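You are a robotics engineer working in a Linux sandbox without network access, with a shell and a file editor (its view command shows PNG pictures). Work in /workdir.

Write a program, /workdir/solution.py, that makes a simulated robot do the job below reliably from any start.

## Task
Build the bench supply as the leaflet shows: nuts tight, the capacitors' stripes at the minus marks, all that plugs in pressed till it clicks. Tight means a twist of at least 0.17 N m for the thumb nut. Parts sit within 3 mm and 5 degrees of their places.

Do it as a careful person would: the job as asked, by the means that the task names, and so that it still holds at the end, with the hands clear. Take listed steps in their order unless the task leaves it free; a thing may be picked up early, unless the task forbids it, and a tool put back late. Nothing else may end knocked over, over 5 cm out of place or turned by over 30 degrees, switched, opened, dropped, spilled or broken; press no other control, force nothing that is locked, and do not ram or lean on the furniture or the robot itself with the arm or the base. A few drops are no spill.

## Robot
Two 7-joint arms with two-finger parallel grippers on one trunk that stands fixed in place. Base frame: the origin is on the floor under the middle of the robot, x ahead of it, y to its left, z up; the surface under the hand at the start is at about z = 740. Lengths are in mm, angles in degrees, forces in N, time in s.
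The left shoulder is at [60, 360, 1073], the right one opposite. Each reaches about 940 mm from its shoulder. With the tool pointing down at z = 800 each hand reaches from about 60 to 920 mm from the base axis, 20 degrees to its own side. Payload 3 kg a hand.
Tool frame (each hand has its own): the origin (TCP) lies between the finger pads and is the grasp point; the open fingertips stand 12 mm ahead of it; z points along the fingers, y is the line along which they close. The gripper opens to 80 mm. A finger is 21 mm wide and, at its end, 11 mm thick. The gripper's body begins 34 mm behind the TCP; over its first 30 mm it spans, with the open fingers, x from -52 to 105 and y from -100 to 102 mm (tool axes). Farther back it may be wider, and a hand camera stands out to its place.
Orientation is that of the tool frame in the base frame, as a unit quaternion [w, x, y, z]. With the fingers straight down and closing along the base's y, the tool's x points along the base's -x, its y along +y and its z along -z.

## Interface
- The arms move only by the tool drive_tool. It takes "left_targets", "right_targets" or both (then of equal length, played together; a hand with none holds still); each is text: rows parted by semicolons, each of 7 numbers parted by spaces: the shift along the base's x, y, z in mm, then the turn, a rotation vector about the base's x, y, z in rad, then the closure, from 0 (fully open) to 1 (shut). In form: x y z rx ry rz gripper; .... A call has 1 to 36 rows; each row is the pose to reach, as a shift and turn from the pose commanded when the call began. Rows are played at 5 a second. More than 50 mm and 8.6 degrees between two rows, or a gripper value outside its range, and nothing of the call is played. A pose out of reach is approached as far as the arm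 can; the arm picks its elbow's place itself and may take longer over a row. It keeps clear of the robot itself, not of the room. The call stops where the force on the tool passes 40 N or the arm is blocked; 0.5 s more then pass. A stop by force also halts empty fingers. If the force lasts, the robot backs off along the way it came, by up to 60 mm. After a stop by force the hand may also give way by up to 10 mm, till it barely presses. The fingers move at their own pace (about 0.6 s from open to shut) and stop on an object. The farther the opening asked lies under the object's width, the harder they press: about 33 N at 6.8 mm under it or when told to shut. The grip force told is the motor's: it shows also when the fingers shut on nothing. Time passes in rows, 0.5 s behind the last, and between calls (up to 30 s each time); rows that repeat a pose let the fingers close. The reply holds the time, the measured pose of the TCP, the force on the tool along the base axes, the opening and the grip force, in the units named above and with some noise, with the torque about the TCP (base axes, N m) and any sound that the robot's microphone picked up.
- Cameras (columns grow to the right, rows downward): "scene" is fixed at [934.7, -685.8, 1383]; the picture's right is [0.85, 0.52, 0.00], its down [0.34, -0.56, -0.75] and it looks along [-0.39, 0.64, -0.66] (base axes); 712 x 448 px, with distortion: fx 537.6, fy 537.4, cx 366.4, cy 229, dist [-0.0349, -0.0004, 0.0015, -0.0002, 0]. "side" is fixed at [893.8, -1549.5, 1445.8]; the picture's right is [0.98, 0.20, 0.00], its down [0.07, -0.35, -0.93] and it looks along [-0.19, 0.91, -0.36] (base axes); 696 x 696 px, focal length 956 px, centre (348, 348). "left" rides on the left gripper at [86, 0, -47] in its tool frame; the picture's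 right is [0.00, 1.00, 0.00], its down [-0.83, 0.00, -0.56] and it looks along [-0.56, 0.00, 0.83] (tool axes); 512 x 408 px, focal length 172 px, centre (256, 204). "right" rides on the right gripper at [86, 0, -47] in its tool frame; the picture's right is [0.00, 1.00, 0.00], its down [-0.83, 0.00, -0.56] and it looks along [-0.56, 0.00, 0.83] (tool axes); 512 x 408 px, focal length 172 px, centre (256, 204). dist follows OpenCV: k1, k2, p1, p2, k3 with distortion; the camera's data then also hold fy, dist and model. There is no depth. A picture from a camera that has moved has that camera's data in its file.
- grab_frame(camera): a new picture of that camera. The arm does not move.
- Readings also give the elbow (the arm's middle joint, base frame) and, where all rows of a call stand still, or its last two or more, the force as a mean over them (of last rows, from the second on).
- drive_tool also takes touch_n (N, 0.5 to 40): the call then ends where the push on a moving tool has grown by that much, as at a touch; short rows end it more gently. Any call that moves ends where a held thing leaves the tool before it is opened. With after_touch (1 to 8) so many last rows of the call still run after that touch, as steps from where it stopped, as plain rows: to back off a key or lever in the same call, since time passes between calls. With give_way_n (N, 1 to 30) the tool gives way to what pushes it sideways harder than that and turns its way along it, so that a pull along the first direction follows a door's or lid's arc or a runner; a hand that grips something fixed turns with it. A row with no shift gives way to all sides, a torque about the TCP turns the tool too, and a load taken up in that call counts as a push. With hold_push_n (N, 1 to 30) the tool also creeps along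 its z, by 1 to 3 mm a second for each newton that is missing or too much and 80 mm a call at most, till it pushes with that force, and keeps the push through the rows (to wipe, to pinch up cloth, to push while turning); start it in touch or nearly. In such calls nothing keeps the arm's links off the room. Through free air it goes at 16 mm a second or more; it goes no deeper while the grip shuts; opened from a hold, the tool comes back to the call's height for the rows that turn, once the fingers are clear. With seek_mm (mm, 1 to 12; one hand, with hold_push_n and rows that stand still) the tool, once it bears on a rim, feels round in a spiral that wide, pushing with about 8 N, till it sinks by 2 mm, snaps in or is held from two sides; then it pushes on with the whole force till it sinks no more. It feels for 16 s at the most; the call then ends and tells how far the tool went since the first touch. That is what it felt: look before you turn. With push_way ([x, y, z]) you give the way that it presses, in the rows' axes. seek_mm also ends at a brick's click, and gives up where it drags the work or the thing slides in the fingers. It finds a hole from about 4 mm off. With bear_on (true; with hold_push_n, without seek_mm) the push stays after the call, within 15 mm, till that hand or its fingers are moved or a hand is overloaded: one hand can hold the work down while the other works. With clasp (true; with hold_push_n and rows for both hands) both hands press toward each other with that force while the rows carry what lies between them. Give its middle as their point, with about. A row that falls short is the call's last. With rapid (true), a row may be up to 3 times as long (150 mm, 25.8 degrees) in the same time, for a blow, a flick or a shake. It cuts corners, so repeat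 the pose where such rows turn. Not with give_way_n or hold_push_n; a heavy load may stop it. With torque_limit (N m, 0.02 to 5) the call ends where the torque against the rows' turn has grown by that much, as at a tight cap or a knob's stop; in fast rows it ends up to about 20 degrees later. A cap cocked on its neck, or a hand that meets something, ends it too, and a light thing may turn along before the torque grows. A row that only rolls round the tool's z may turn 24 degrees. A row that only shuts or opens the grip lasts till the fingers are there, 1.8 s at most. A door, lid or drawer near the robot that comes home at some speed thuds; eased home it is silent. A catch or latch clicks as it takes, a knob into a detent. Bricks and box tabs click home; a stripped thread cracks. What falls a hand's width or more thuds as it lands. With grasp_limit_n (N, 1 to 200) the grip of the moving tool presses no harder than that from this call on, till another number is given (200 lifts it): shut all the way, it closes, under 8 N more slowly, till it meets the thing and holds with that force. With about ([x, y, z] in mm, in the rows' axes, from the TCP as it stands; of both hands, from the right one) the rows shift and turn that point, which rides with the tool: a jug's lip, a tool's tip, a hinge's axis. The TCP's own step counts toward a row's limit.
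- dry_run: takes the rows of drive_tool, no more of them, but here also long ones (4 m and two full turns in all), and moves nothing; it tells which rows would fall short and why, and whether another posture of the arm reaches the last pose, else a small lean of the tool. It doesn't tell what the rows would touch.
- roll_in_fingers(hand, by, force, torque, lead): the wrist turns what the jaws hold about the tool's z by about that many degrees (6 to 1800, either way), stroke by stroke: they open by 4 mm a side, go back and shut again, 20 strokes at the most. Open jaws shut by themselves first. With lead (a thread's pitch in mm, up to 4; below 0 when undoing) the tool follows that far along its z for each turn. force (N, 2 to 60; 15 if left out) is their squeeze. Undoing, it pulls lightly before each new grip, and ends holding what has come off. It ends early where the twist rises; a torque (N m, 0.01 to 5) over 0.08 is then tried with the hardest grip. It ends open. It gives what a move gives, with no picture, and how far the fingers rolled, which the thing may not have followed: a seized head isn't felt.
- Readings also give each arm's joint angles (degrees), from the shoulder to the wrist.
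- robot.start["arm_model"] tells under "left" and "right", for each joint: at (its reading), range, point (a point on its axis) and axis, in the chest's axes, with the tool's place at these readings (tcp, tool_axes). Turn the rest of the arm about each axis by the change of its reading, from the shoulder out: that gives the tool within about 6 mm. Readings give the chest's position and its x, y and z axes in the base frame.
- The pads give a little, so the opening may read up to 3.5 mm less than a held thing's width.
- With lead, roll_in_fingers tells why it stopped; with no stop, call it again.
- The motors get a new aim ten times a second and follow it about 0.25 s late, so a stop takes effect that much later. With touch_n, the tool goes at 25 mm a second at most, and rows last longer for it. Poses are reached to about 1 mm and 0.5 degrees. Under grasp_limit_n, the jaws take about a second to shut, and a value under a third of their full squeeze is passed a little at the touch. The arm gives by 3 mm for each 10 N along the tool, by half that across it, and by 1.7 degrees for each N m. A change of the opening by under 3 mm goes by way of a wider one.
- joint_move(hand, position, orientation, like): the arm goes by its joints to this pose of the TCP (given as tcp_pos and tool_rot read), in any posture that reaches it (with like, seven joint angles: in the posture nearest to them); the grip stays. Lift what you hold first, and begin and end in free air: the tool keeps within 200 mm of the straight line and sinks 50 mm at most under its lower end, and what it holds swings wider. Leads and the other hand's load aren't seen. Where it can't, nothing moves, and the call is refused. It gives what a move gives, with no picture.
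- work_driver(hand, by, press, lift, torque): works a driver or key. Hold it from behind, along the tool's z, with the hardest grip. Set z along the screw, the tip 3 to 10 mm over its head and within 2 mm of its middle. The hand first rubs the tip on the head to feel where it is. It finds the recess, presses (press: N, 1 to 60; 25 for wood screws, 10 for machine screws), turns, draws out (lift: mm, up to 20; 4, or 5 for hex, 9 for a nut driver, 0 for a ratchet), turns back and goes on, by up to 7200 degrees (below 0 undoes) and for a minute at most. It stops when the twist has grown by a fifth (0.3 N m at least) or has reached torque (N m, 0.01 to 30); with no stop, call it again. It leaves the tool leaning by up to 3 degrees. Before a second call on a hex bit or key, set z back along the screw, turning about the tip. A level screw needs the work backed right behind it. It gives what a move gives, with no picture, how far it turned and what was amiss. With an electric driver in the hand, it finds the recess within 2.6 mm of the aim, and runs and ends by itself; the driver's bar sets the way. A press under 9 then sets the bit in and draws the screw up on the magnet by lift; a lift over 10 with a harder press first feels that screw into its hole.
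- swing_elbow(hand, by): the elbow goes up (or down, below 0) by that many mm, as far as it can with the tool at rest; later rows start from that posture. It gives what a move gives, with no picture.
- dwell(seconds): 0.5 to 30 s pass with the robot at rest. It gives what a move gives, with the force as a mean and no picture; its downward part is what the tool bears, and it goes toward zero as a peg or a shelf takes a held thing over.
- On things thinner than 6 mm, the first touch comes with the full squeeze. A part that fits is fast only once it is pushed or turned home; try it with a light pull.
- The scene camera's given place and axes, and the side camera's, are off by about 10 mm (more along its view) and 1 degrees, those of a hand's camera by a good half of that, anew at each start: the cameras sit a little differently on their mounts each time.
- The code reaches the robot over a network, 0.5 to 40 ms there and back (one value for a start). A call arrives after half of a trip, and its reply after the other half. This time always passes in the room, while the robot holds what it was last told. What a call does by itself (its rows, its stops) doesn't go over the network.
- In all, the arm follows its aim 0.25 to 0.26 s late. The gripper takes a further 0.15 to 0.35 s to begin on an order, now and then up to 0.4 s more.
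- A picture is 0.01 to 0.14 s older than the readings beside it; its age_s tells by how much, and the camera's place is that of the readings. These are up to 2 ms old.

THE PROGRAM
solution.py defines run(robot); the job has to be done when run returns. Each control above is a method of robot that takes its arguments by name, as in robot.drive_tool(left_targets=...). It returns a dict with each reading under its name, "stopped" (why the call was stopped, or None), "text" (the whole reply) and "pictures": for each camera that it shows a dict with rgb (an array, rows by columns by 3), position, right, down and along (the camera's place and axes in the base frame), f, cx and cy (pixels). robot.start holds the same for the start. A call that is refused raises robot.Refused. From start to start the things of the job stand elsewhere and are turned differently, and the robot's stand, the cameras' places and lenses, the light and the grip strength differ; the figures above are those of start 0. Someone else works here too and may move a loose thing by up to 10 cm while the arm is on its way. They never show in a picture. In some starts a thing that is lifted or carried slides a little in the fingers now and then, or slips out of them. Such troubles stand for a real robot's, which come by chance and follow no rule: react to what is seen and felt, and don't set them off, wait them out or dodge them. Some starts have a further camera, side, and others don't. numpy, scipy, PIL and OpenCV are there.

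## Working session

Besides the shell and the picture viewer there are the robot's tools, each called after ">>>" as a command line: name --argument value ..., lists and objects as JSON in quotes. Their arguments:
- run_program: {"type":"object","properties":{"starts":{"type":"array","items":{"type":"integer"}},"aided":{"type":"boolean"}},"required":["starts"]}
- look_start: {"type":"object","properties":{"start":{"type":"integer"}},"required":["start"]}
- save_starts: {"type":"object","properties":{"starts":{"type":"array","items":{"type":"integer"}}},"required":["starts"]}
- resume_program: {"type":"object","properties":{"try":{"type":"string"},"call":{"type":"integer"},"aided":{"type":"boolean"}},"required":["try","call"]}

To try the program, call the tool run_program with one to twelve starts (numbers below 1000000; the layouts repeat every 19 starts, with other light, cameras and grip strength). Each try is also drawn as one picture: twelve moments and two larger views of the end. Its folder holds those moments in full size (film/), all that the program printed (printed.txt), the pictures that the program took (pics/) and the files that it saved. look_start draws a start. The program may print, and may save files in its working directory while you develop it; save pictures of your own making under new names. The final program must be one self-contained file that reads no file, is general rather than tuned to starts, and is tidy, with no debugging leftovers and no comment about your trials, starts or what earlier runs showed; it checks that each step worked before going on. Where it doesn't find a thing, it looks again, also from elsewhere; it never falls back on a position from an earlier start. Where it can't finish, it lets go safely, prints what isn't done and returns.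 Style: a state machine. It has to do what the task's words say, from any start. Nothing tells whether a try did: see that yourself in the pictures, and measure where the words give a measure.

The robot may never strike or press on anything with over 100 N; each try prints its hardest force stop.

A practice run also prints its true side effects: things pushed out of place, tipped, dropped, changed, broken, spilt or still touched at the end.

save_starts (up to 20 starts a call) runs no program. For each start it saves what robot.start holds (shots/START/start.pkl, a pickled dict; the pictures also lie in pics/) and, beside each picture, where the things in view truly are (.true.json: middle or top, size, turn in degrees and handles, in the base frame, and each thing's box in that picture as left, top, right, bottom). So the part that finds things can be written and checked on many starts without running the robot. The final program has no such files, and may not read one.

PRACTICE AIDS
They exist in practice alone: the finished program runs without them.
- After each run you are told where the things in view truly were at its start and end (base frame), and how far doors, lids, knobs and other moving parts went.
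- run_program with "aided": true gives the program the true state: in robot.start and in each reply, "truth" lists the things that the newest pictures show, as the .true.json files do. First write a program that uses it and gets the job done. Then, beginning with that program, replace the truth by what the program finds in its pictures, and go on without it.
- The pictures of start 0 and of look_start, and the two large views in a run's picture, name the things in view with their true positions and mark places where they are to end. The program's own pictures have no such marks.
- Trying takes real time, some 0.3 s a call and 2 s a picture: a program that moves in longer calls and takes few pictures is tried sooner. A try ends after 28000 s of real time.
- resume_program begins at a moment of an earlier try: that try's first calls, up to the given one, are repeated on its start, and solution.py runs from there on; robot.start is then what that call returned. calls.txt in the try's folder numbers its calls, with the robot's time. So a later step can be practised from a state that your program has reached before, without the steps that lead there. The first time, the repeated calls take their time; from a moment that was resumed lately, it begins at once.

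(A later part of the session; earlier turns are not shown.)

```bash
cd /workdir && for f in hook.py off.py x6.py d2.py d3.py mk.py lg.sh xl.py x5.py; do echo "#### $f"; cat dev/$f; done; ls runs; ls runs/014_start0 runs/014_start0/* | head -60
```

```text
#### hook.py
import pickle, time, os
def log(*a): print(*a,file=open('log.txt','a'))
def fmt(T): return '[%.1f %.1f %.1f | yaw %.1f tilt %.1f]'%(T[0,3],T[1,3],T[2,3]-TABLE,yaw_of(T if T[2,2]>0 else T@turn('y',180)),tilt_of(T if T[2,2]>0 else T@turn('y',180)))
import re
class Spy:
    def __init__(s,r): s.r=r;s.start=r.start;s.Refused=r.Refused;s.n=0;s.truth=r.start.get('truth')
    def __getattr__(s,k):
        f=getattr(s.r,k)
        def g(**kw):
            rep=f(**kw)
            if k!='dry_run': s.n+=1
            if rep.get('truth'): s.truth=rep['truth']
            if k=='grab_frame': return rep
            h=kw.get('hand') or ('left' if 'left_targets' in kw else 'right' if 'right_targets' in kw else None)
            o={a:b for a,b in kw.items() if not a.endswith('targets') and a!='hand'}
            ex=[l for l in rep['text'].split('\n') if not re.match(r'(time|left|right|chest)[ _:]',l)]
            rows=kw.get(f'{h}_targets','').split(';')
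            if h and 'time' in rep:
                p=rep[h+'_tcp_pos'];log('   #%d t=%.0f %s %s n=%d last=%s %s -> %.1f %.1f %.1f F%s M%s op %.1f g %.0f %s'%(s.n,rep['time'],k[:5],h[0],len(rows),[round(float(v),1) for v in rows[-1].split()[:3]],o or '',p[0],p[1],p[2]-TABLE,rep[h+'_wrist_force'],rep[h+'_moment'],rep[h+'_opening'],rep[h+'_grasp_force'],' / '.join(ex)))
            else: log('   #%d'%s.n,k,o,' / '.join(ex))
            return rep
        return g
_look=Arm.look;_cnt=[0]
def _look2(self):
    v=_look(self);_cnt[0]+=1;v.name='w%03d_%s'%(_cnt[0],self.side)
    pickle.dump(dict(rgb=v.rgb,told=v.told,tool=v.tool,opening=v.opening,pose=v.pose,f=v.focal,bench=v.bench_colour),open(v.name+'.pkl','wb'));log('   look',v.name);return v
Arm.look=_look2
def overlay(v,things,name=None,others=(),k=4):
    px=np.vstack([edge_pixels(v,t.kind,t.pose,[o for o in list(things)+list(others) if o is not t])[1] for t in things])
    if not len(px): return
    lo=np.maximum(px.min(0)-14,0).astype(int);hi=(px.max(0)+14).astype(int);k=min(500/(hi-lo)[0],400/(hi-lo)[1])
    im=cv2.resize(v.rgb[lo[1]:hi[1],lo[0]:hi[0],::-1],None,fx=k,fy=k,interpolation=cv2.INTER_CUBIC)
    for a in px: cv2.circle(im,tuple(((a-lo+.5)*k-.5).round().astype(int).tolist()),1,(255,0,255),-1)
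    im=im[::-1,::-1].copy()
    if name: cv2.putText(im,name,(3,14),0,.5,(0,255,255),1);cv2.imwrite('o_%s.png'%name,im)
    return im
def B(u,w,z): return np.array([(u+w)*.70711,(w-u)*.70711,z])
TR={'supply chassis':('CHASSIS',0),'ring transformer':('RING',0),'clamp disc':('DISC',0),'board spacer':('SPACER',0),'regulator board':('BOARD',12),'cooling fan':('FAN',0),'thumb nut':('NUT',0),'smoothing capacitor':('CAPACITOR',11),'square rectifier':('RECTIFIER',11),'cube relay':('RELAY',32),'fuse carrier':('FUSE',32),'heat sink':('SINK',32)}
def from_truth(tr): return [Thing(globals()[TR[t['name']][0]],placed(*t['centre'][:2],TABLE+TR[t['name']][1],t['yaw'])) for t in tr if t['name'] in TR]
#### off.py
import glob,sys,os,json
sys.path.insert(0,'/workdir/dev')
for _f in sorted(glob.glob('/workdir/src/*.py')): exec(compile(open(_f).read(),_f,'exec'))
exec(open('/workdir/dev/hook.py').read())
from mont import mont
def loadview(f,mount=None):
    d=pickle.load(open(f,'rb'))
    if 'told' in d:
        T=d['told'];v=View(dict(rgb=d['rgb'],f=d['f'],cx=256,cy=204,position=T[:3,3],right=T[:3,0],down=T[:3,1],along=T[:3,2]),d['tool'],d['opening'],inverse(T)@d['pose'] if mount is None else mount,d.get('bench',np.zeros(3)))
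    else:
        w,x,y,z=d['rot'];T=shift(*d['tcp']);T[:3,:3]=Rotation.from_quat([x,y,z,w]).as_matrix();v=View(d,T,d.get('opening') or 80,mount,np.zeros(3))
    v.name=os.path.basename(f)[:-4];return v
def oldviews(d):
    V={}
    for h in('left','right'):
        x=np.load(f'{d}/cal_{h}.npy');V[h]=[loadview(f,shift(*x[:3])@spin(x[3:])) for f in sorted(glob.glob(f'{d}/v*_{h}.pkl'))]
    return V
def W(run,n,mount=None): return loadview(glob.glob(f'/workdir/runs/{run}/w{n:03d}_*.pkl')[0],mount)
def show(run,ns,cols=3,k=1,crop=None):
    ims=[]
    for n in ns:
        v=W(run,n);im=v.rgb[::-1,::-1,::-1]
        if crop: im=im[crop[1]:crop[3],crop[0]:crop[2]]
        im=cv2.resize(im,None,fx=k,fy=k,interpolation=cv2.INTER_CUBIC);cv2.putText(im,v.name,(3,14),0,.5,(0,255,255),1);ims.append(im)
    mont(ims,cols,'/workdir/dev/a.png')
KINDS={v.name:v for v in list(globals().values()) if isinstance(v,Kind)}
def ortho(V,F,half,z,step=1.0,things=()):
    A=Area(V,F,half,step);P=A.points(z).astype(np.float32);tot=0;ws=1e-9
    for v in V:
        px=v.project(P);w=(v.worth(P)*v.shows(px))**2;tot=tot+v.sample(px)*w[...,None]*np.exp(5-v.bench_colour[2])**(1 if v.bench_colour[2] else 0);ws=ws+w
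    im=(tot/ws[...,None]).clip(0,255).astype(np.uint8)[...,::-1].copy()
    for t in things:
        for p in carry(inverse(F)@t.pose,t.kind.outline[:,:3]): cv2.circle(im,(int(round((p[0]+half[0])/step)),int(round((p[1]+half[1])/step))),0,(255,0,255),-1)
    return im[::-1].copy()
#### x6.py
VIEWPOINTS = {
    "left": ((-215, -80, 250, 0, 0), (-245, -72, 160, 0, 0), (-145, -72, 190, 0, 25), (-5, -60, 190, 0, 0),
             (-60, 90, 220, 0, -20), (-195, 50, 170, 0, 0), (-275, 30, 190, -60, 0), (-145, 10, 190, -90, 0),
             (-145, 110, 190, -130, 0)),
    "right": ((190, 60, 190, -90, 0), (200, 90, 200, -50, 10), (230, -80, 250, 0, 0), (250, -130, 170, 0, 0),
              (170, -70, 210, 0, 25), (50, 20, 220, 0, -15), (100, -40, 190, 60, 0), (200, 130, 200, 140, -15),
              (310, 100, 210, 140, -25))}
def run(robot):
    robot=Spy(robot);snd=[];arms=[Arm(robot,h,snd) for h in('left','right')];t0=time.process_time()
    for a in arms:
        v=a.view(robot.start)
        r=[fit(CHASSIS,c,[v],freedom=(20,20,20,3,3,20)) for c in Area([v],shift(550,0,TABLE),(400,600),4.0).candidates(CHASSIS,0,3)]
        p,q=max(r,key=lambda e:e[1]);log('glimpse',fmt(p),q,time.process_time()-t0)
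        if q>.65: break
    C=Thing(CHASSIS,placed(*p[:2,3],TABLE,yaw_of(p)));S={}
    arms[1].glide(arms[1].home)
    for a in arms:
        V=[a.look_from(C.pose,*c) for c in VIEWPOINTS[a.side]];a.glide(a.home)
        S[a.side]=[v.name for v in V]
    S['C']=C.pose;pickle.dump(S,open('state.pkl','wb'));log('SURVEY DONE',robot.n)
#### d2.py
exec(open('/workdir/dev/off.py').read())
import time
run=sys.argv[1];s=int(run.split('start')[1])%19;t0=time.time()
TT=from_truth(json.load(open(f'shots/{s}/pics/000_scene.true.json'))['things'])
C=[t for t in TT if t.kind is CHASSIS][0]
if run<'008': VV=oldviews('runs/'+run);VV={h:VV[h][:10] for h in VV}
else: VV={h:[W(run,n,np.eye(4)) for n in r] for h,r in(('left',range(1,10)),('right',range(10,19)))}
pts=[];mounts={}
for h,V in VV.items():
    m,p=calibrate(V);pts.append(p)
    for v in V: v.remount(m)
    C.pose,q=fit(CHASSIS,C.pose,V,reaches=(8,6,4,3,2));d=refine_mount(V,C);mounts[h]=m@d
    for v in V: v.remount(m@d)
    b=fit(CHASSIS,C.pose,V);print(h,m[:3,3].round(1),d[:3,3].round(1),np.degrees(twist(np.eye(4),d)).round(2),fmt(b[0]),'%.2f'%b[1])
    c,w=colour_of(carry(C.pose,np.vstack([rectangle((300+k,190+k),0)[:,:3] for k in (0,20,40)])),V,[C]);b=np.median(c,axis=0)
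    for v in V: v.bench_colour=b
V=VV['left']+VV['right'];C.pose,q=fit(CHASSIS,C.pose,V)
bench=Bench(C);bench.leaflet=find_leaflet(np.vstack(pts),C.pose[:3,3]);t1=time.time()
_s=search;SC=[]
def search(k,*a):
    r=_s(k,*a);n=[c for kk,c,_ in STOCK if kk is k][0];o=[]
    for p,q in r:
        if all(distance(p,x[0])>12 or angle(p,x[0])>90 and k.period==360 for x in o): o.append((p,q))
    SC.append('%s %s|%.2f'%(k.name[:6],' '.join('%.2f'%q for p,q in o[:n]),(o[n:]+[(0,0)])[0][1]));return r
bench.take_stock(V,SURE)
print(run,'missing',[k.name for k in bench.missing()],'%.0f+%.0fs'%(t1-t0,time.time()-t1),'; '.join(SC))
print(' maxerr %.1f'%max(min(np.hypot(*(t.pose-o.pose)[:2,3]) for o in bench.all(t.kind)) for t in TT),[(t.kind.name[:5],round(yaw_of(t.pose),1)) for t in bench.things if t.kind in(CAPACITOR,METER,FAN,SINK,RELAY,RECTIFIER,PANEL,TEST_RIG)],bench.leaflet[0].round(2),[fmt(t.pose) for t in bench.all(TEST_RIG)])
pickle.dump(dict(things=[(t.kind.name,t.pose) for t in bench.things],leaflet=bench.leaflet,mounts=mounts,colours={h:VV[h][0].bench_colour for h in VV}),open('dev/b_%s.pkl'%run,'wb'))
#### d3.py
exec(open('/workdir/dev/off.py').read())
import time
class R: start=pickle.load(open('shots/1/start.pkl','rb'))
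for f in sys.argv[1:]:
    S=pickle.load(open(f,'rb'));T=[Thing(KINDS[n],p) for n,p in S['things']]
    b=Bench(T[0]);b.things=T;b.leaflet=S['leaflet'];arms=[Arm(R,h,[]) for h in('left','right')];done=[];o=[];t0=time.time()
    for t in b.all(CAPACITOR): t.pose=placed(*t.pose[:3,3],-45)
    for a in arms: a.pose=a.home
    old={id(t):t.pose for t in T};spot=b.all(DISC)[0].pose
    for st in leaflet_steps():
        goal=b.all(st.base)[0].pose@st.seat;c=[t for t in b.all(st.kind) if t not in done]
        P=sorted([p for t in c for p in plans(b,arms,t,goal,st.kind.period==0 and st.kind is not CAPACITOR)],key=lambda p:-p.score)
        if P:
            p=P[0];t=p.thing;y,l=heading_of(t.pose@p.grasp);o.append('%s %s%.2f%s%s'%(st.kind.name[:4],p.arm.side[0],p.score,'/%d'%round(l) if abs(l)>1 else '','' if min(p.pick_opening,p.release_opening)-p.width>11 else '(%d,%d)'%tuple(np.array((p.pick_opening,p.release_opening))-p.width)));t.pose=p.goal;p.arm.pose=p.goal@p.grasp
        else: t=c[0];t.pose=goal;o.append('%s NONE'%st.kind.name[:4])
        if not P or P[0].score<.45:
            t.pose=old[id(t)];Q=plans(b,arms,t,spot,True);t.pose=Q[0].goal if Q else goal;Q2=plans(b,arms,t,goal,st.kind.period==0);t.pose=goal;o.append('VIA %s'%[(q[0].arm.side[0],round(q[0].score,2),round(heading_of(q[0].grasp)[1])) for q in (Q,Q2) if q] if st.kind is not RING else '')
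        done.append(t)
    print(f[6:-4],'%.0fs'%(time.time()-t0),'; '.join(o))
#### mk.py
import sys,glob,base64,zlib
s=''.join(open(f).read() for f in sorted(glob.glob('/workdir/src/*.py')))
for a in sys.argv[1:]:
    if a.endswith('.pkl'): s+='\nimport base64,zlib,pickle\nSTATE=pickle.loads(zlib.decompress(base64.b64decode(%r)))\n'%base64.b64encode(zlib.compress(open(a,'rb').read()))
    else: s+='\n'+open(f'/workdir/dev/{a}.py').read()
open('/workdir/solution.py','w').write(s.rstrip()+'\n')
#### lg.sh
#!/bin/bash
# compact log view
sed -e 's/stopped in row \([0-9]*\) ([a-z]* hand): the force on the tool changed by as much as was asked; the commanded pose now lies on the row.s line, as far along as the tool got/TOUCH@\1/' -e 's/(the readings are from after the stop); the commanded pose is now the measured one//' -e "s/'//g" "$@" | grep -v '^   look'
#### xl.py
class X:
    def __init__(s,robot):
        s.robot=Spy(robot);s.L,s.R,s.T=restore(s.robot);s.k=0
    def get(s,k,i=0): return [t for t in s.T if t.kind is k][i]
    def others(s,t): return [x for x in s.T if x is not t]
    def save(s,name):
        pickle.dump(dict(mounts={'left':s.L.mount,'right':s.R.mount},things=[(t.kind.name,t.pose) for t in s.T]),open('st_%s.pkl'%name,'wb'));log('SAVED',name,'call',s.robot.n)
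    def travel(s,a,G,z=130,**k):
        h0=a.pose.copy();h0[2,3]=max(h0[2,3],TABLE+z);h1=G.copy();h1[2,3]=max(h1[2,3],TABLE+z)
        y0,y1=[wrap(yaw_of(h@turn('y',180))+75)-75 for h in(h0,h1)]
        mid=[]
        if abs(y1-y0)>150: mid=[shift(*(h0[:3,3]+h1[:3,3])/2)@pointing_down((y0+y1)/2)]
        if not a.glide(h0,*mid,h1,G,stride=40,**k): log('TRAVEL FAILED',a.text)
    def refit(s,t,vs,**k):
        fr=(20,20,.01,.01,.01,20 if t.kind.period and t.kind is not CAPACITOR else .01)
        p,q=fit(t.kind,t.pose,vs,s.others(t),**{'freedom':fr,**k});log('refit',t.kind.name,fmt(t.pose),'->',fmt(p),round(q,2));t.pose=p;return q
    def pick(s,a,t,grasp,width):
        G=t.pose@grasp;a.closure=1-min(80,width+14)/80
        s.travel(a,raised(G,45));v=a.look();s.refit(t,[v]);G=t.pose@grasp
        a.glide(raised(G,12));a.glide(raised(G,4),stride=4,touch_n=5);a.glide(G,stride=3,touch_n=5);log('at grasp err',(inverse(G)@a.pose)[:3,3].round(1))
        before=a.pose;a.set_opening(0);a.drive([a.pose]*2)
        held=inverse(a.pose)@t.pose;held[1,3]=(inverse(grasp))[1,3]
        a.glide(raised(a.pose,10),stride=5);a.glide(raised(a.pose,30));s.held=held;s.t=t;s.a=a
        s.inhand()
    def inhand(s):
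        a,t=s.a,s.t;v=a.look();t.pose=a.pose@s.held;s.k+=1
        p,q=fit(t.kind,t.pose,[v],s.others(t),freedom=(3,1,.01,.01,.01,2 if t.kind.period and t.kind is not CAPACITOR else .01),axes=shift(*t.pose[:3,3])@turn('z',yaw_of(a.pose@turn('y',180))))
        p2,q2=fit(t.kind,t.pose,[v],s.others(t),freedom=(5,1,5,.01,10,2),axes=a.pose)
        D=inverse(a.pose)@p2@inverse(s.held)
        log('inhand',t.kind.name,(inverse(a.pose)@p-s.held)[:3,3].round(2),round(q,2),'free',(inverse(a.pose)@p2-s.held)[:3,3].round(2),np.degrees(twist(np.eye(4),D)).round(1),round(q2,2))
        overlay(v,[Thing(t.kind,p)],'%02d_%s'%(s.k,t.kind.name[:5]));return v
    def hover(s,base,seat,entry,z=130):
        a,t=s.a,s.t;s.base,s.seat=base,seat
        s.travel(a,raised(s.goal(),entry+25),z);v=s.inhand();s.refit(base,[v])
        a.glide(raised(s.goal(),entry+8),stride=6)
        for d in(4,1.5):
            a.glide(raised(s.goal(),entry+d),stride=2,touch_n=4);s.err('above')
    def goal(s): return s.base.pose@s.seat@inverse(s.held)
    def err(s,name):
        e=inverse(s.base.pose@s.seat)@s.a.pose@s.held;log(name,'err',e[:3,3].round(1),np.degrees(twist(np.eye(4),e)).round(1));return e[2,3]
    def down(s,force,over=2,stride=2):
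        s.a.glide(raised(s.goal(),-over),stride=stride,touch_n=force);return s.err('down %s'%force)
    def release(s,extra=10):
        a,t=s.a,s.t;a.look();t.pose=a.pose@s.held;a.set_opening(a.opening+extra);a.glide(raised(a.pose,10),stride=5);a.glide(raised(a.pose,35));v=a.look()
        p,q=fit(t.kind,t.pose,[v],s.others(t),freedom=(5,5,5,.01,.01,3));log('placed',t.kind.name,(inverse(s.base.pose@s.seat)@p)[:3,3].round(1),round(q,2));t.pose=s.base.pose@s.seat;s.k+=1;overlay(v,[t],'%02d_set'%s.k,s.T)
    def press(s,forces=(8,14,20,28,36)):
        for f in forces:
            e=s.down(f,over=f*.3+3,stride=1.5)
            if 'click' in s.a.text: log('CLICK at',f);return True
        return False
    def plug(s,a,t,grasp,width,base,seat,entry,seek=3):
        s.pick(a,t,grasp,width);s.hover(base,seat,entry)
        if s.down(4)>entry-2:
            a.drive([a.pose]*3,hold_push_n=8,seek_mm=seek,push_way=[0,0,-1]);s.err('seek')
        if 'click' not in a.text: s.press()
        s.release();s.save(t.kind.name)
#### x5.py
def run(robot):
    x=X(robot);L=x.L;R=x.R;C=x.get(CHASSIS);cy=yaw_of(C.pose)
    def drop(entry):
        if x.down(4)>entry-4 and x.down(10)>entry-4:
            L.drive([L.pose]*3,hold_push_n=10,seek_mm=4);x.err('seek')
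    for i in (0,1):
        t=x.get(SPACER,i);t.pose=placed(*t.pose[:3,3],cy+(-90 if i==0 else 0))
        x.pick(L,t,shift(z=15)@pointing_down(90),14);x.hover(C,placed(*SHORT_STUDS[i],9),33);drop(33);x.release()
    t=x.get(RING);t.pose=placed(*t.pose[:3,3],cy)
    x.pick(L,t,shift(z=31)@pointing_down(90),58)
    x.hover(C,placed(*TALL_STUD,10),60);x.down(8,stride=4);x.release()
    t=x.get(DISC);t.pose=placed(*t.pose[:3,3],cy)
    x.pick(L,t,shift(z=17)@pointing_down(90),17);x.hover(C,placed(*TALL_STUD,40),30);drop(30);x.release()
    Bd=x.get(BOARD)
    x.pick(L,Bd,shift(-78,-22,15.5)@pointing_down(90),20);x.hover(C,placed(-37,-43,23),19);drop(19);x.release()
    for i,(at,z) in enumerate([(TALL_STUD,52),(SHORT_STUDS[0],25),(SHORT_STUDS[1],25)]):
        t=x.get(NUT,i);t.pose=placed(*t.pose[:3,3],cy)
        x.pick(L,t,shift(z=22)@pointing_down(90),24);x.hover(C,placed(*at,z),17);drop(17)
        G=shift(*L.pose[:3,3])@pointing_down(45);L.glide(G)
        for k in range(12):
            n=12;L.closure=1;L.drive([L.pose]*2,grasp_limit_n=12)
            try: ok=L.drive([L.pose@shift(z=j*22/360)@turn('z',22*j) for j in range(1,n+1)],torque_limit=0.1)
            except robot.Refused as e:
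                log('REFUSED',e);ok=L.drive([L.pose@shift(z=j*22/360)@turn('z',22*j) for j in range(1,n+1)],torque_limit=0.1,rapid=True)
            x.err('stroke')
            if not ok: break
            p=L.pose[:3,3].copy();L.set_opening(32);G=shift(G[0,3],G[1,3],G[2,3]-.7)@pointing_down(45)
            L.drive([G@turn('z',22*j) for j in range(n-1,-1,-1)],rapid=True)
        L.look();L.drive([L.pose]*2,grasp_limit_n=200)
        for tq in ((.15,.25) if i<2 else (.15,.25,.35,.5,.7)):
            L.drive([L.pose@turn('z',2*j) for j in range(1,16)],torque_limit=tq);x.err('tighten %s'%tq);L.drive([L.pose]*5)
        if i==0:
            L.read(x.robot.roll_in_fingers(hand='left',by=360,force=15,torque=0.22,lead=1.0));x.err('roll')
        x.release(8 if i else 0);x.refit(C,[L.look()]);Bd.pose=C.pose@placed(-37,-43,23)
    x.travel(L,PARK['left']);x.save('nuts')
    v=None
    for i in(0,1):
        x.plug(R,x.get(CAPACITOR,i),shift(z=27)@pointing_down(0),22,Bd,placed(SOCKETS[1+i],0,10),7)
    x.plug(R,x.get(RELAY),shift(z=17)@pointing_down(0),26,Bd,placed(SOCKETS[3],0,10),7)
    x.plug(R,x.get(RECTIFIER),shift(z=15)@pointing_down(0),22,Bd,placed(SOCKETS[0],0,10),7)
    x.plug(R,x.get(SINK),shift(z=36)@pointing_down(0),50,C,placed(*SINK_SEAT,17),7)
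    t=x.get(FUSE);t.pose=placed(*t.pose[:3,3],cy)
    x.plug(R,t,shift(z=14.5)@pointing_down(0),17,C,placed(*FUSE_HOLDER,43),27)
    x.plug(R,x.get(FAN),shift(0,-4,39)@pointing_down(-90,-28),12,C,placed(*FAN_SLOT,9),13)
    P=x.get(PANEL)
    x.travel(R,PARK['right'])
    x.plug(L,P,shift(0,60.3,47)@pointing_down(0),23,C,placed(101,0,9),8)
    x.travel(L,PARK['left'])
    x.plug(R,x.get(METER),shift(0,0,29)@pointing_down(-90,-25),43,P,placed(*WINDOW,27),16)
    for k,at in((RED_KNOB,SHAFTS[0]),(BLUE_KNOB,SHAFTS[1])):
        t=x.get(k);t.pose=placed(*t.pose[:3,3],-60)
        x.plug(R,t,shift(0,0,18)@pointing_down(-90,-35),20,P,placed(*at,46,-20),10)
    x.travel(R,campose(480,330,940,0));R.look();x.travel(R,campose(560,300,880,0,20));R.look()
002_start1
003_start0
004_start0
004_start1
004_start2
005_start10
005_start13
005_start15
005_start17
005_start18
005_start3
005_start4
005_start7
005_start8
006_start8
007_start1
007_start15
008_start1
009_start1
010_start1
011_start1
012_start1
013_start1
014_start0
014_start2
014_start5
014_start8
runs/014_start0/calls.txt
runs/014_start0/film.png
runs/014_start0/log.txt
runs/014_start0/printed.txt
runs/014_start0/solution.py
runs/014_start0/state.pkl
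runs/014_start0/w001_left.pkl
runs/014_start0/w002_left.pkl
runs/014_start0/w003_left.pkl
runs/014_start0/w004_left.pkl
runs/014_start0/w005_left.pkl
runs/014_start0/w006_left.pkl
runs/014_start0/w007_left.pkl
runs/014_start0/w008_left.pkl
runs/014_start0/w009_left.pkl
runs/014_start0/w010_right.pkl
runs/014_start0/w011_right.pkl
runs/014_start0/w012_right.pkl
runs/014_start0/w013_right.pkl
runs/014_start0/w014_right.pkl
runs/014_start0/w015_right.pkl
runs/014_start0/w016_right.pkl
runs/014_start0/w017_right.pkl
runs/014_start0/w018_right.pkl

runs/014_start0:
calls.txt
film
film.png
log.txt
pics
printed.txt
solution.py
state.pkl
w001_left.pkl
w002_left.pkl
w003_left.pkl
w004_left.pkl
w005_left.pkl
w006_left.pkl
w007_left.pkl
w008_left.pkl
w009_left.pkl
w010_right.pkl
w011_right.pkl
w012_right.pkl
w013_right.pkl
w014_right.pkl
w015_right.pkl
w016_right.pkl
w017_right.pkl
w018_right.pkl

runs/014_start0/film:
00_0s.png
01_8s.png
02_14s.png
03_14s.png
04_19s.png
05_25s.png
```

View /workdir/start0/pics/000_scene.png

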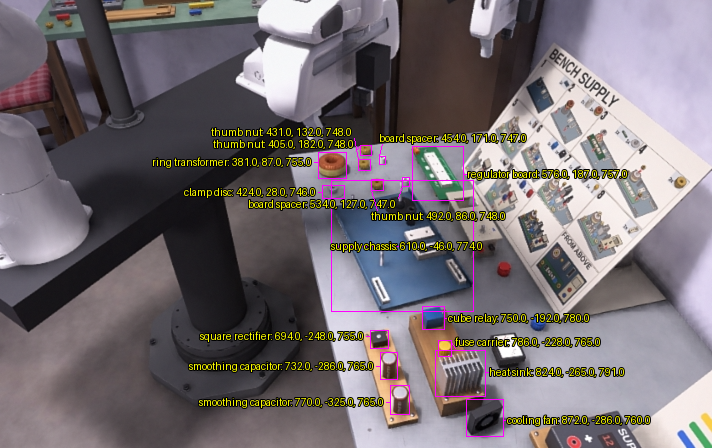

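```bash
cd /workdir && cat dev/leaf.py; cat dev/mont.py; ls runs/013_start1 | head -150 | tr '\n' ' '
```

```text
import sys;sys.path.insert(0,'dev')
from geo import *
rng=np.random.default_rng(0)
for s in (3,4,7,8,10,13,15,17,18):
    Ps=[]
    for h in('left','right'):
        x,P=calib(views(f'runs/005_start{s}',h));Ps.append(P)
        t=P[(abs(P[:,2]-740)<4)];hh,e=np.histogram(t[:,2],np.arange(736,744.1,.5));print('  ',h,'table',len(t),np.median(t[:,2]).round(2),hh)
    P=np.vstack(Ps);Q=np.c_[(P[:,0]-P[:,1])*.7071,(P[:,0]+P[:,1])*.7071,P[:,2]-740]
    Q=Q[(Q[:,2]>15)&(Q[:,2]<300)&(Q[:,1]>560)&(Q[:,1]<900)&(Q[:,0]<850)]
    best=None
    for i in range(500):
        a=Q[rng.choice(len(Q),3,False)];A=np.c_[a[:,0]-500,a[:,2],np.ones(3)]
        c=np.linalg.lstsq(A,a[:,1],rcond=None)[0];r=abs(np.c_[Q[:,0]-500,Q[:,2],np.ones(len(Q))]@c-Q[:,1])<2
        if best is None or r.sum()>best.sum(): best=r
    q=Q[best];c=np.linalg.lstsq(np.c_[q[:,0]-500,q[:,2],np.ones(len(q))],q[:,1],rcond=None)[0]
    print(s,'leaflet',best.sum(),len(Q),c.round(3),'u',np.percentile(q[:,0],[.5,99.5]).round(),'z',np.percentile(q[:,2],[.5,99.5]).round())
import sys,pickle,cv2,numpy as np,glob
def load(f):
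    return pickle.load(open(f,'rb'))
def mont(ims,cols,out='dev/a.png'):
    h=max(i.shape[0] for i in ims);w=max(i.shape[1] for i in ims)
    ims=[np.pad(i,((0,h-i.shape[0]),(0,w-i.shape[1]),(0,0))) for i in ims]
    while len(ims)%cols: ims.append(ims[0]*0)
    cv2.imwrite(out,np.vstack([np.hstack(ims[i:i+cols]) for i in range(0,len(ims),cols)]))
if __name__=='__main__':
    cols=int(sys.argv[1]);k=float(sys.argv[2]);ims=[]
    for f in sys.argv[3:]:
        im=load(f)['rgb'][::-1,::-1,::-1].copy() if f.endswith('pkl') else cv2.imread(f)
        im=cv2.resize(im,None,fx=k,fy=k,interpolation=cv2.INTER_CUBIC)
        cv2.putText(im,f.split('/')[-1][:-4],(5,20),0,.6,(0,255,255),2);ims.append(im)
    mont(ims,cols)
calls.txt film film.png log.txt o_01_space.png o_02_space.png o_03_set.png o_04_space.png o_05_space.png o_06_set.png o_07_trans.png o_08_trans.png o_09_set.png o_10_clamp.png o_11_clamp.png o_12_set.png o_13_board.png o_14_board.png o_15_set.png o_16_thumb.png o_17_thumb.png o_18_set.png o_19_thumb.png o_20_thumb.png o_21_set.png o_22_thumb.png o_23_thumb.png o_24_set.png o_25_capac.png o_26_capac.png o_27_set.png o_28_capac.png o_29_capac.png o_30_set.png o_31_relay.png o_32_relay.png o_33_set.png o_34_recti.png o_35_recti.png o_36_set.png o_37_heat .png o_38_heat .png o_39_set.png o_40_fuse .png o_41_fuse .png o_42_set.png o_43_fan.png o_44_fan.png o_45_set.png o_46_panel.png o_47_panel.png o_48_set.png o_49_meter.png o_50_meter.png o_51_set.png o_52_red k.png o_53_red k.png o_54_set.png o_55_blue .png o_56_blue .png o_57_set.png pics printed.txt solution.py st_blue knob.pkl st_capacitor.pkl st_fan.pkl st_fuse carrier.pkl st_heat sink.pkl st_meter.pkl st_nuts.pkl st_panel.pkl st_rectifier.pkl st_red knob.pkl st_relay.pkl w001_left.pkl w002_left.pkl w003_left.pkl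 w004_left.pkl w005_left.pkl w006_left.pkl w007_left.pkl w008_left.pkl w009_left.pkl w010_left.pkl w011_left.pkl w012_left.pkl w013_left.pkl w014_left.pkl w015_left.pkl w016_left.pkl w017_left.pkl w018_left.pkl w019_left.pkl w020_left.pkl w021_left.pkl w022_left.pkl w023_left.pkl w024_left.pkl w025_left.pkl w026_left.pkl w027_left.pkl w028_left.pkl w029_left.pkl w030_left.pkl w031_left.pkl w032_left.pkl w033_left.pkl w034_left.pkl w035_left.pkl w036_left.pkl w037_left.pkl w038_left.pkl w039_left.pkl w040_left.pkl w041_left.pkl w042_left.pkl w043_left.pkl w044_left.pkl w045_left.pkl w046_left.pkl w047_right.pkl w048_right.pkl w049_right.pkl w050_right.pkl w051_right.pkl w052_right.pkl w053_right.pkl w054_right.pkl w055_right.pkl w056_right.pkl w057_right.pkl w058_right.pkl w059_right.pkl w060_right.pkl w061_right.pkl w062_right.pkl w063_right.pkl w064_right.pkl w065_right.pkl w066_right.pkl w067_right.pkl w068_right.pkl w069_right.pkl w070_right.pkl w071_right.pkl w072_right.pkl w073_right.pkl w074_right.pkl w075_right.pkl 
```

```bash
cd /workdir && dev/lg.sh runs/013_start1/log.txt | cut -c1-230 | awk '/SAVED nuts/{f=1} f' | head -330 | grep -v "^   #" | head -150
```

```text
SAVED nuts call 328
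refit capacitor [731.8 -286.2 11.0 | yaw -45.0 tilt 0.0] -> [732.1 -286.2 11.0 | yaw -45.0 tilt 0.0] 0.69
at grasp err [-0.2  0.3 -3. ]
inhand capacitor [-0.51 -0.15  0.  ] 0.66 free [-0.82 -0.15  0.23] [-0.   0.2  0. ] 0.68
inhand capacitor [-0.94 -0.04  0.01] 0.79 free [-0.7  -0.06 -0.13] [-0.   0.1  0.1] 0.76
refit board [542.4 -71.8 23.0 | yaw -41.1 tilt 0.0] -> [541.7 -73.6 23.0 | yaw -43.3 tilt 0.0] 0.13
above err [ 0.3  0.1 10.7] [-0. -0.  0.]
above err [-0.2 -0.7  8.9] [-0. -0.  0.]
down 4 err [-0.4  0.6 -2.6] [-0. -0.  0.]
down 8 err [ 0.5 -0.1 -4.4] [-0. -0.  0.]
down 14 err [-0.5 -0.4 -7.6] [-0. -0.  0.]
down 20 err [ 0.1  0.3 -8.7] [-0. -0.  0.]
down 28 err [ -0.1   0.4 -11.9] [-0. -0.  0.]
down 36 err [  0.   -0.8 -14.5] [-0. -0.  0.]
placed capacitor [  2.    0.4 -16.9] 0.3
SAVED capacitor call 354
refit capacitor [769.9 -324.2 11.0 | yaw -45.0 tilt 0.0] -> [770.7 -324.9 11.0 | yaw -45.0 tilt 0.0] 0.85
at grasp err [  0.1  -0.6 -15.4]
inhand capacitor [0.57 0.34 0.  ] 0.78 free [ 0.5   0.32 -0.17] [-0.  -1.6 -0.1] 0.89
inhand capacitor [ 0.31 -0.21  0.  ] 0.8 free [-0.63 -0.13  1.14] [-0.   0.1 -0. ] 0.9
refit board [541.7 -73.6 23.0 | yaw -43.3 tilt 0.0] -> [540.7 -71.6 23.0 | yaw -43.0 tilt 0.0] 0.18
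above err [ 0.4 -0.1 10.6] [-0.1 -0.   0. ]
above err [ 0.4 -0.2  9.1] [-0.1 -0.   0. ]
down 4 err [ 0.4 -0.5  4. ] [ 0.  -0.1  0. ]
down 8 err [-0.1  1.2  4. ] [ 0.  -0.1  0. ]
down 14 err [-0.1  1.7  4. ] [ 0.4 -0.1  0. ]
down 20 err [1.  2.4 3.5] [0.5 0.1 0. ]
down 28 err [ 1.8  3.3 -0.2] [ 0.1 -0.2 -0.1]
down 36 err [  2.6   2.  -11.2] [ 0.9 -0.  -0.3]
placed capacitor [  2.6   3.5 -10.1] 0.39
SAVED capacitor call 380
refit relay [750.3 -191.6 32.0 | yaw -44.3 tilt 0.0] -> [750.5 -190.8 32.0 | yaw -44.4 tilt 0.0] 0.88
at grasp err [ 0.1 -0.1  0.4]
inhand relay [ 0.96  0.28 -0.  ] 0.88 free [-0.33  0.13  0.5 ] [-0.  -0.4  0.2] 1.0
inhand relay [ 0.59 -0.3   0.  ] 1.0 free [0.12 0.   0.19] [ 0.  -0.3 -0.4] 1.0
refit board [540.7 -71.6 23.0 | yaw -43.0 tilt 0.0] -> [541.2 -71.1 23.0 | yaw -43.3 tilt 0.0] 0.12
above err [ 0.4  0.4 11.3] [ 0.1 -0.2  0.1]
above err [ 0.2  0.5 11.2] [-0.1 -0.  -0.3]
down 4 err [ 0.1  0.8 11.2] [-0.1 -0.  -0.3]
seek err [ 1.7  1.4 10.8] [-0.1 -0.3  0.7]
down 8 err [ 1.6  0.9 11. ] [-0.1 -0.1 -0.2]
down 14 err [ 1.1  0.7 10.9] [-0.2 -0.3 -0.2]
down 20 err [ 1.6  0.4 10.8] [-0.  -0.  -0.3]
down 28 err [  0.1  -0.5 -11.7] [-0.4  0.3  0.2]
down 36 err [  0.2  -0.1 -14.2] [-0.   0.   0.2]
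placed relay [  0.2  -0.1 -14.2] 0.0
SAVED relay call 407
refit rectifier [693.6 -248.1 11.0 | yaw -44.7 tilt 0.0] -> [694.2 -248.7 11.0 | yaw -45.3 tilt 0.0] 0.83
at grasp err [-0.2  0.4 -0.6]
inhand rectifier [ 0.64  0.   -0.  ] 0.71 free [ 1.74 -0.25 -0.33] [ 0.   2.9 -0. ] 0.92
inhand rectifier [0.77 0.   0.  ] 0.76 free [-0.63  0.    1.04] [-0.   0.3  0.2] 1.0
refit board [541.2 -71.1 23.0 | yaw -43.3 tilt 0.0] -> [541.2 -74.0 23.0 | yaw -44.0 tilt 0.0] 0.15
above err [ 0.2  0.3 10.6] [-0.3  0.   0.1]
above err [0.1 0.4 8.6] [-0.3  0.   0.1]
down 4 err [-0.6 -0.2 -1.4] [ 0.2 -0.  -0.3]
down 8 err [-0.5 -0.2 -5.9] [ 0.2 -0.  -0.3]
down 14 err [ 0.5 -0.4 -6.8] [-0.   0.4  0.2]
down 20 err [ 0.3  0.4 -9.1] [-0.1 -0.4  0.2]
down 28 err [ -0.1  -0.  -10.5] [ 0.2  0.1 -0.3]
down 36 err [  0.2   0.7 -11.5] [ 1.   0.3 -0.1]
placed rectifier [ -1.4   0.8 -13.8] 0.0
SAVED rectifier call 433
refit heat sink [824.1 -265.0 32.0 | yaw -45.5 tilt 0.0] -> [824.6 -265.6 32.0 | yaw -43.1 tilt 0.0] 0.76
at grasp err [-0.7 -0.2 -0.5]
inhand heat sink [ 0.45 -0.26  0.  ] 0.67 free [ 0.28 -0.19  0.1 ] [ 0.  -0.3 -0.3] 0.68
inhand heat sink [0.43 0.14 0.  ] 0.72 free [ 0.19  0.17 -0.13] [-0.  -0.4 -1. ] 0.67
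refit chassis [598.5 -63.7 -0.0 | yaw -41.1 tilt 0.0] -> [598.8 -62.6 -0.0 | yaw -41.1 tilt 0.0] 0.81
above err [-0.6  0.7 11.2] [ 0.3 -0.4 -0.1]
above err [ 0.1 -0.5  8.5] [-0.1 -0.  -0.1]
down 4 err [-0.  -0.   0.5] [ 0.1  0.1 -0.2]
down 8 err [-0.1 -0.   0.5] [ 0.   0.2 -0.1]
down 14 err [-0.1 -0.   0.5] [ 0.   0.2 -0.1]
down 20 err [-0.1 -0.1  0.5] [-0.1  0.2 -0.1]
down 28 err [ 0.1 -0.   0.4] [ 0.  -0.1 -0.1]
down 36 err [ 1.2 -0.3 -5.8] [-0.1 -0.4 -0.6]
placed heat sink [ 1.8  0.5 -8.3] 0.72
SAVED heat sink call 459
refit fuse carrier [786.3 -227.4 32.0 | yaw -41.5 tilt 0.0] -> [785.8 -227.6 32.0 | yaw -41.5 tilt 0.0] 0.92
at grasp err [-0.2 -0.5  0.7]
inhand fuse carrier [ 1.04  0.28 -0.01] 0.81 free [ 0.28 -0.04  0.38] [-0.  1.  0.] 0.9
inhand fuse carrier [ 0.71 -0.07 -0.  ] 0.86 free [0.49 0.05 0.24] [ 0.   0.9 -0. ] 0.9
refit chassis [598.8 -62.6 -0.0 | yaw -41.1 tilt 0.0] -> [598.6 -62.7 -0.0 | yaw -41.2 tilt 0.0] 0.82
above err [ 0.3  0.  31. ] [ 0.  -0.1 -0. ]
above err [ 0.4  0.3 28.1] [ 0.  -0.1 -0. ]
down 4 err [ 0.3 -0.1 18.6] [ 0.  -0.1 -0. ]
down 8 err [ 0.2 -0.1  8.2] [ 0.  -0.1 -0. ]
down 14 err [ 0.2 -0.1 -0.2] [-0.  -0.   0.2]
down 20 err [ 0.2  0.1 -0.2] [-0.2  0.1  0.2]
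down 28 err [ 0.5  0.3 -0.9] [ 0.2  0.4 -0.3]
down 36 err [ 0.4  0.4 -1.2] [-0.2 -0.1 -0.3]
placed fuse carrier [-0.6  0.4  0.9] 0.83
SAVED fuse carrier call 485
refit fan [901.2 -215.9 -0.0 | yaw -38.8 tilt 0.0] -> [900.5 -215.3 -0.0 | yaw -39.7 tilt 0.0] 0.88
at grasp err [-0.1 -0.8  0.1]
inhand fan [ 0.24 -0.54  0.12] 0.72 free [-0.34 -0.09  0.82] [-0.   0.3 -0.7] 0.93
inhand fan [-0.04 -0.37 -0.02] 0.8 free [0.65 0.45 0.6 ] [-0.   1.2 -1.2] 0.98
refit chassis [598.6 -62.7 -0.0 | yaw -41.2 tilt 0.0] -> [598.6 -62.1 -0.0 | yaw -41.2 tilt 0.0] 0.75
above err [-0.6 -0.3 17. ] [ 0.1 -0.  -0.4]
above err [ 0.5 -0.2 14.4] [-0.2 -0.2 -0. ]
down 4 err [ 0.1  0.3 -0.2] [ 0.1  0.2 -0.1]
down 8 err [ 0.1  0.3 -0.2] [ 0.1  0.2 -0.1]
down 14 err [ 0.3  0.3 -0.4] [ 0.  -0.4 -0.2]
down 20 err [ 0.8  0.3 -0.2] [ 0.1 -0.   0.3]
down 28 err [ 1.4  0.6 -0.2] [ 0.4 -0.2  0.2]
down 36 err [ 1.4  0.7 -0.4] [ 0.5 -0.3 -0. ]
placed fan [ 1.4  0.8 -0.5] 1.0
SAVED fan call 511
refit panel [732.1 30.3 -0.0 | yaw 40.3 tilt 0.0] -> [732.1 31.0 -0.0 | yaw 39.9 tilt 0.0] 0.52
at grasp err [-0.1  0.1  0.6]
inhand panel [ 0.2  -0.98 -0.01] 0.71 free [-0.27 -1.02  0.35] [ 0.  -0.5  0.1] 0.74
inhand panel [-0.22 -1.07 -0.  ] 0.7 free [-0.09 -1.07 -0.  ] [ 0.   0.1 -0.2] 0.66
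refit chassis [598.6 -62.1 -0.0 | yaw -41.2 tilt 0.0] -> [598.8 -63.1 -0.0 | yaw -41.1 tilt 0.0] 0.61
above err [-0.6  1.  12. ] [-0.1  0.2 -0.1]
above err [0.3 0.6 9.9] [ 0.4 -0.3 -0.1]
down 4 err [-0.1  0.3  1.5] [-0.3 -0.2  0.1]
down 8 err [-0.   0.8  0.2] [-0.   0.   0.1]
down 14 err [0.1 0.7 0.2] [-0.1 -0.1  0.1]
down 20 err [ 0.4  0.7 -0.2] [-0.  -0.2  0.1]
down 28 err [ 1.1  0.9 -0.6] [ 0.1 -0.3  0.1]
down 36 err [ 3.1  1.  -4. ] [ 0.2 -0.5  0.2]
placed panel [ 4.2  1.1 -4.4] 0.6
SAVED panel call 538
refit meter [862.4 -161.3 0.0 | yaw -22.7 tilt 0.0] -> [862.6 -160.7 0.0 | yaw -22.8 tilt 0.0] 0.92
at grasp err [ 0.2 -0.2  1. ]
inhand meter [-0.06  0.06 -0.03] 0.71 free [-1.28 -0.09  0.76] [-0. -0. -0.] 0.81
inhand meter [ 0.46 -0.31  0.21] 0.64 free [-0.31 -0.42  0.99] [-0.   0.4 -0.3] 0.89
refit panel [674.9 -129.5 9.0 | yaw -41.1 tilt 0.0] -> [673.6 -129.0 9.0 | yaw -41.3 tilt 0.0] 0.5
above err [ 0.5 -0.3 19.3] [ 0.1 -0.4  0.5]
above err [ 0.2  0.1 17.8] [ 0.2  0.4 -0.2]
down 4 err [-0.3  0.3 16.5] [ 0.1  0.4 -0. ]
seek err [0.8 3.  3.5] [ 0.3  0.1 -0.2]
down 8 err [0.8 3.  3.5] [ 0.5 -0.  -0.1]
down 14 err [1.  2.8 3.5] [-0.4 -0.  -0.1]
down 20 err [0.8 3.  3.5] [ 0.6 -0.1 -0.1]
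down 28 err [0.9 3.1 3.1] [ 0.8 -0.2 -0.1]
down 36 err [1.5 3.6 3.3] [ 0.6 -0.1 -0.1]
placed meter [0.8 3.9 2. ] 1.0
```

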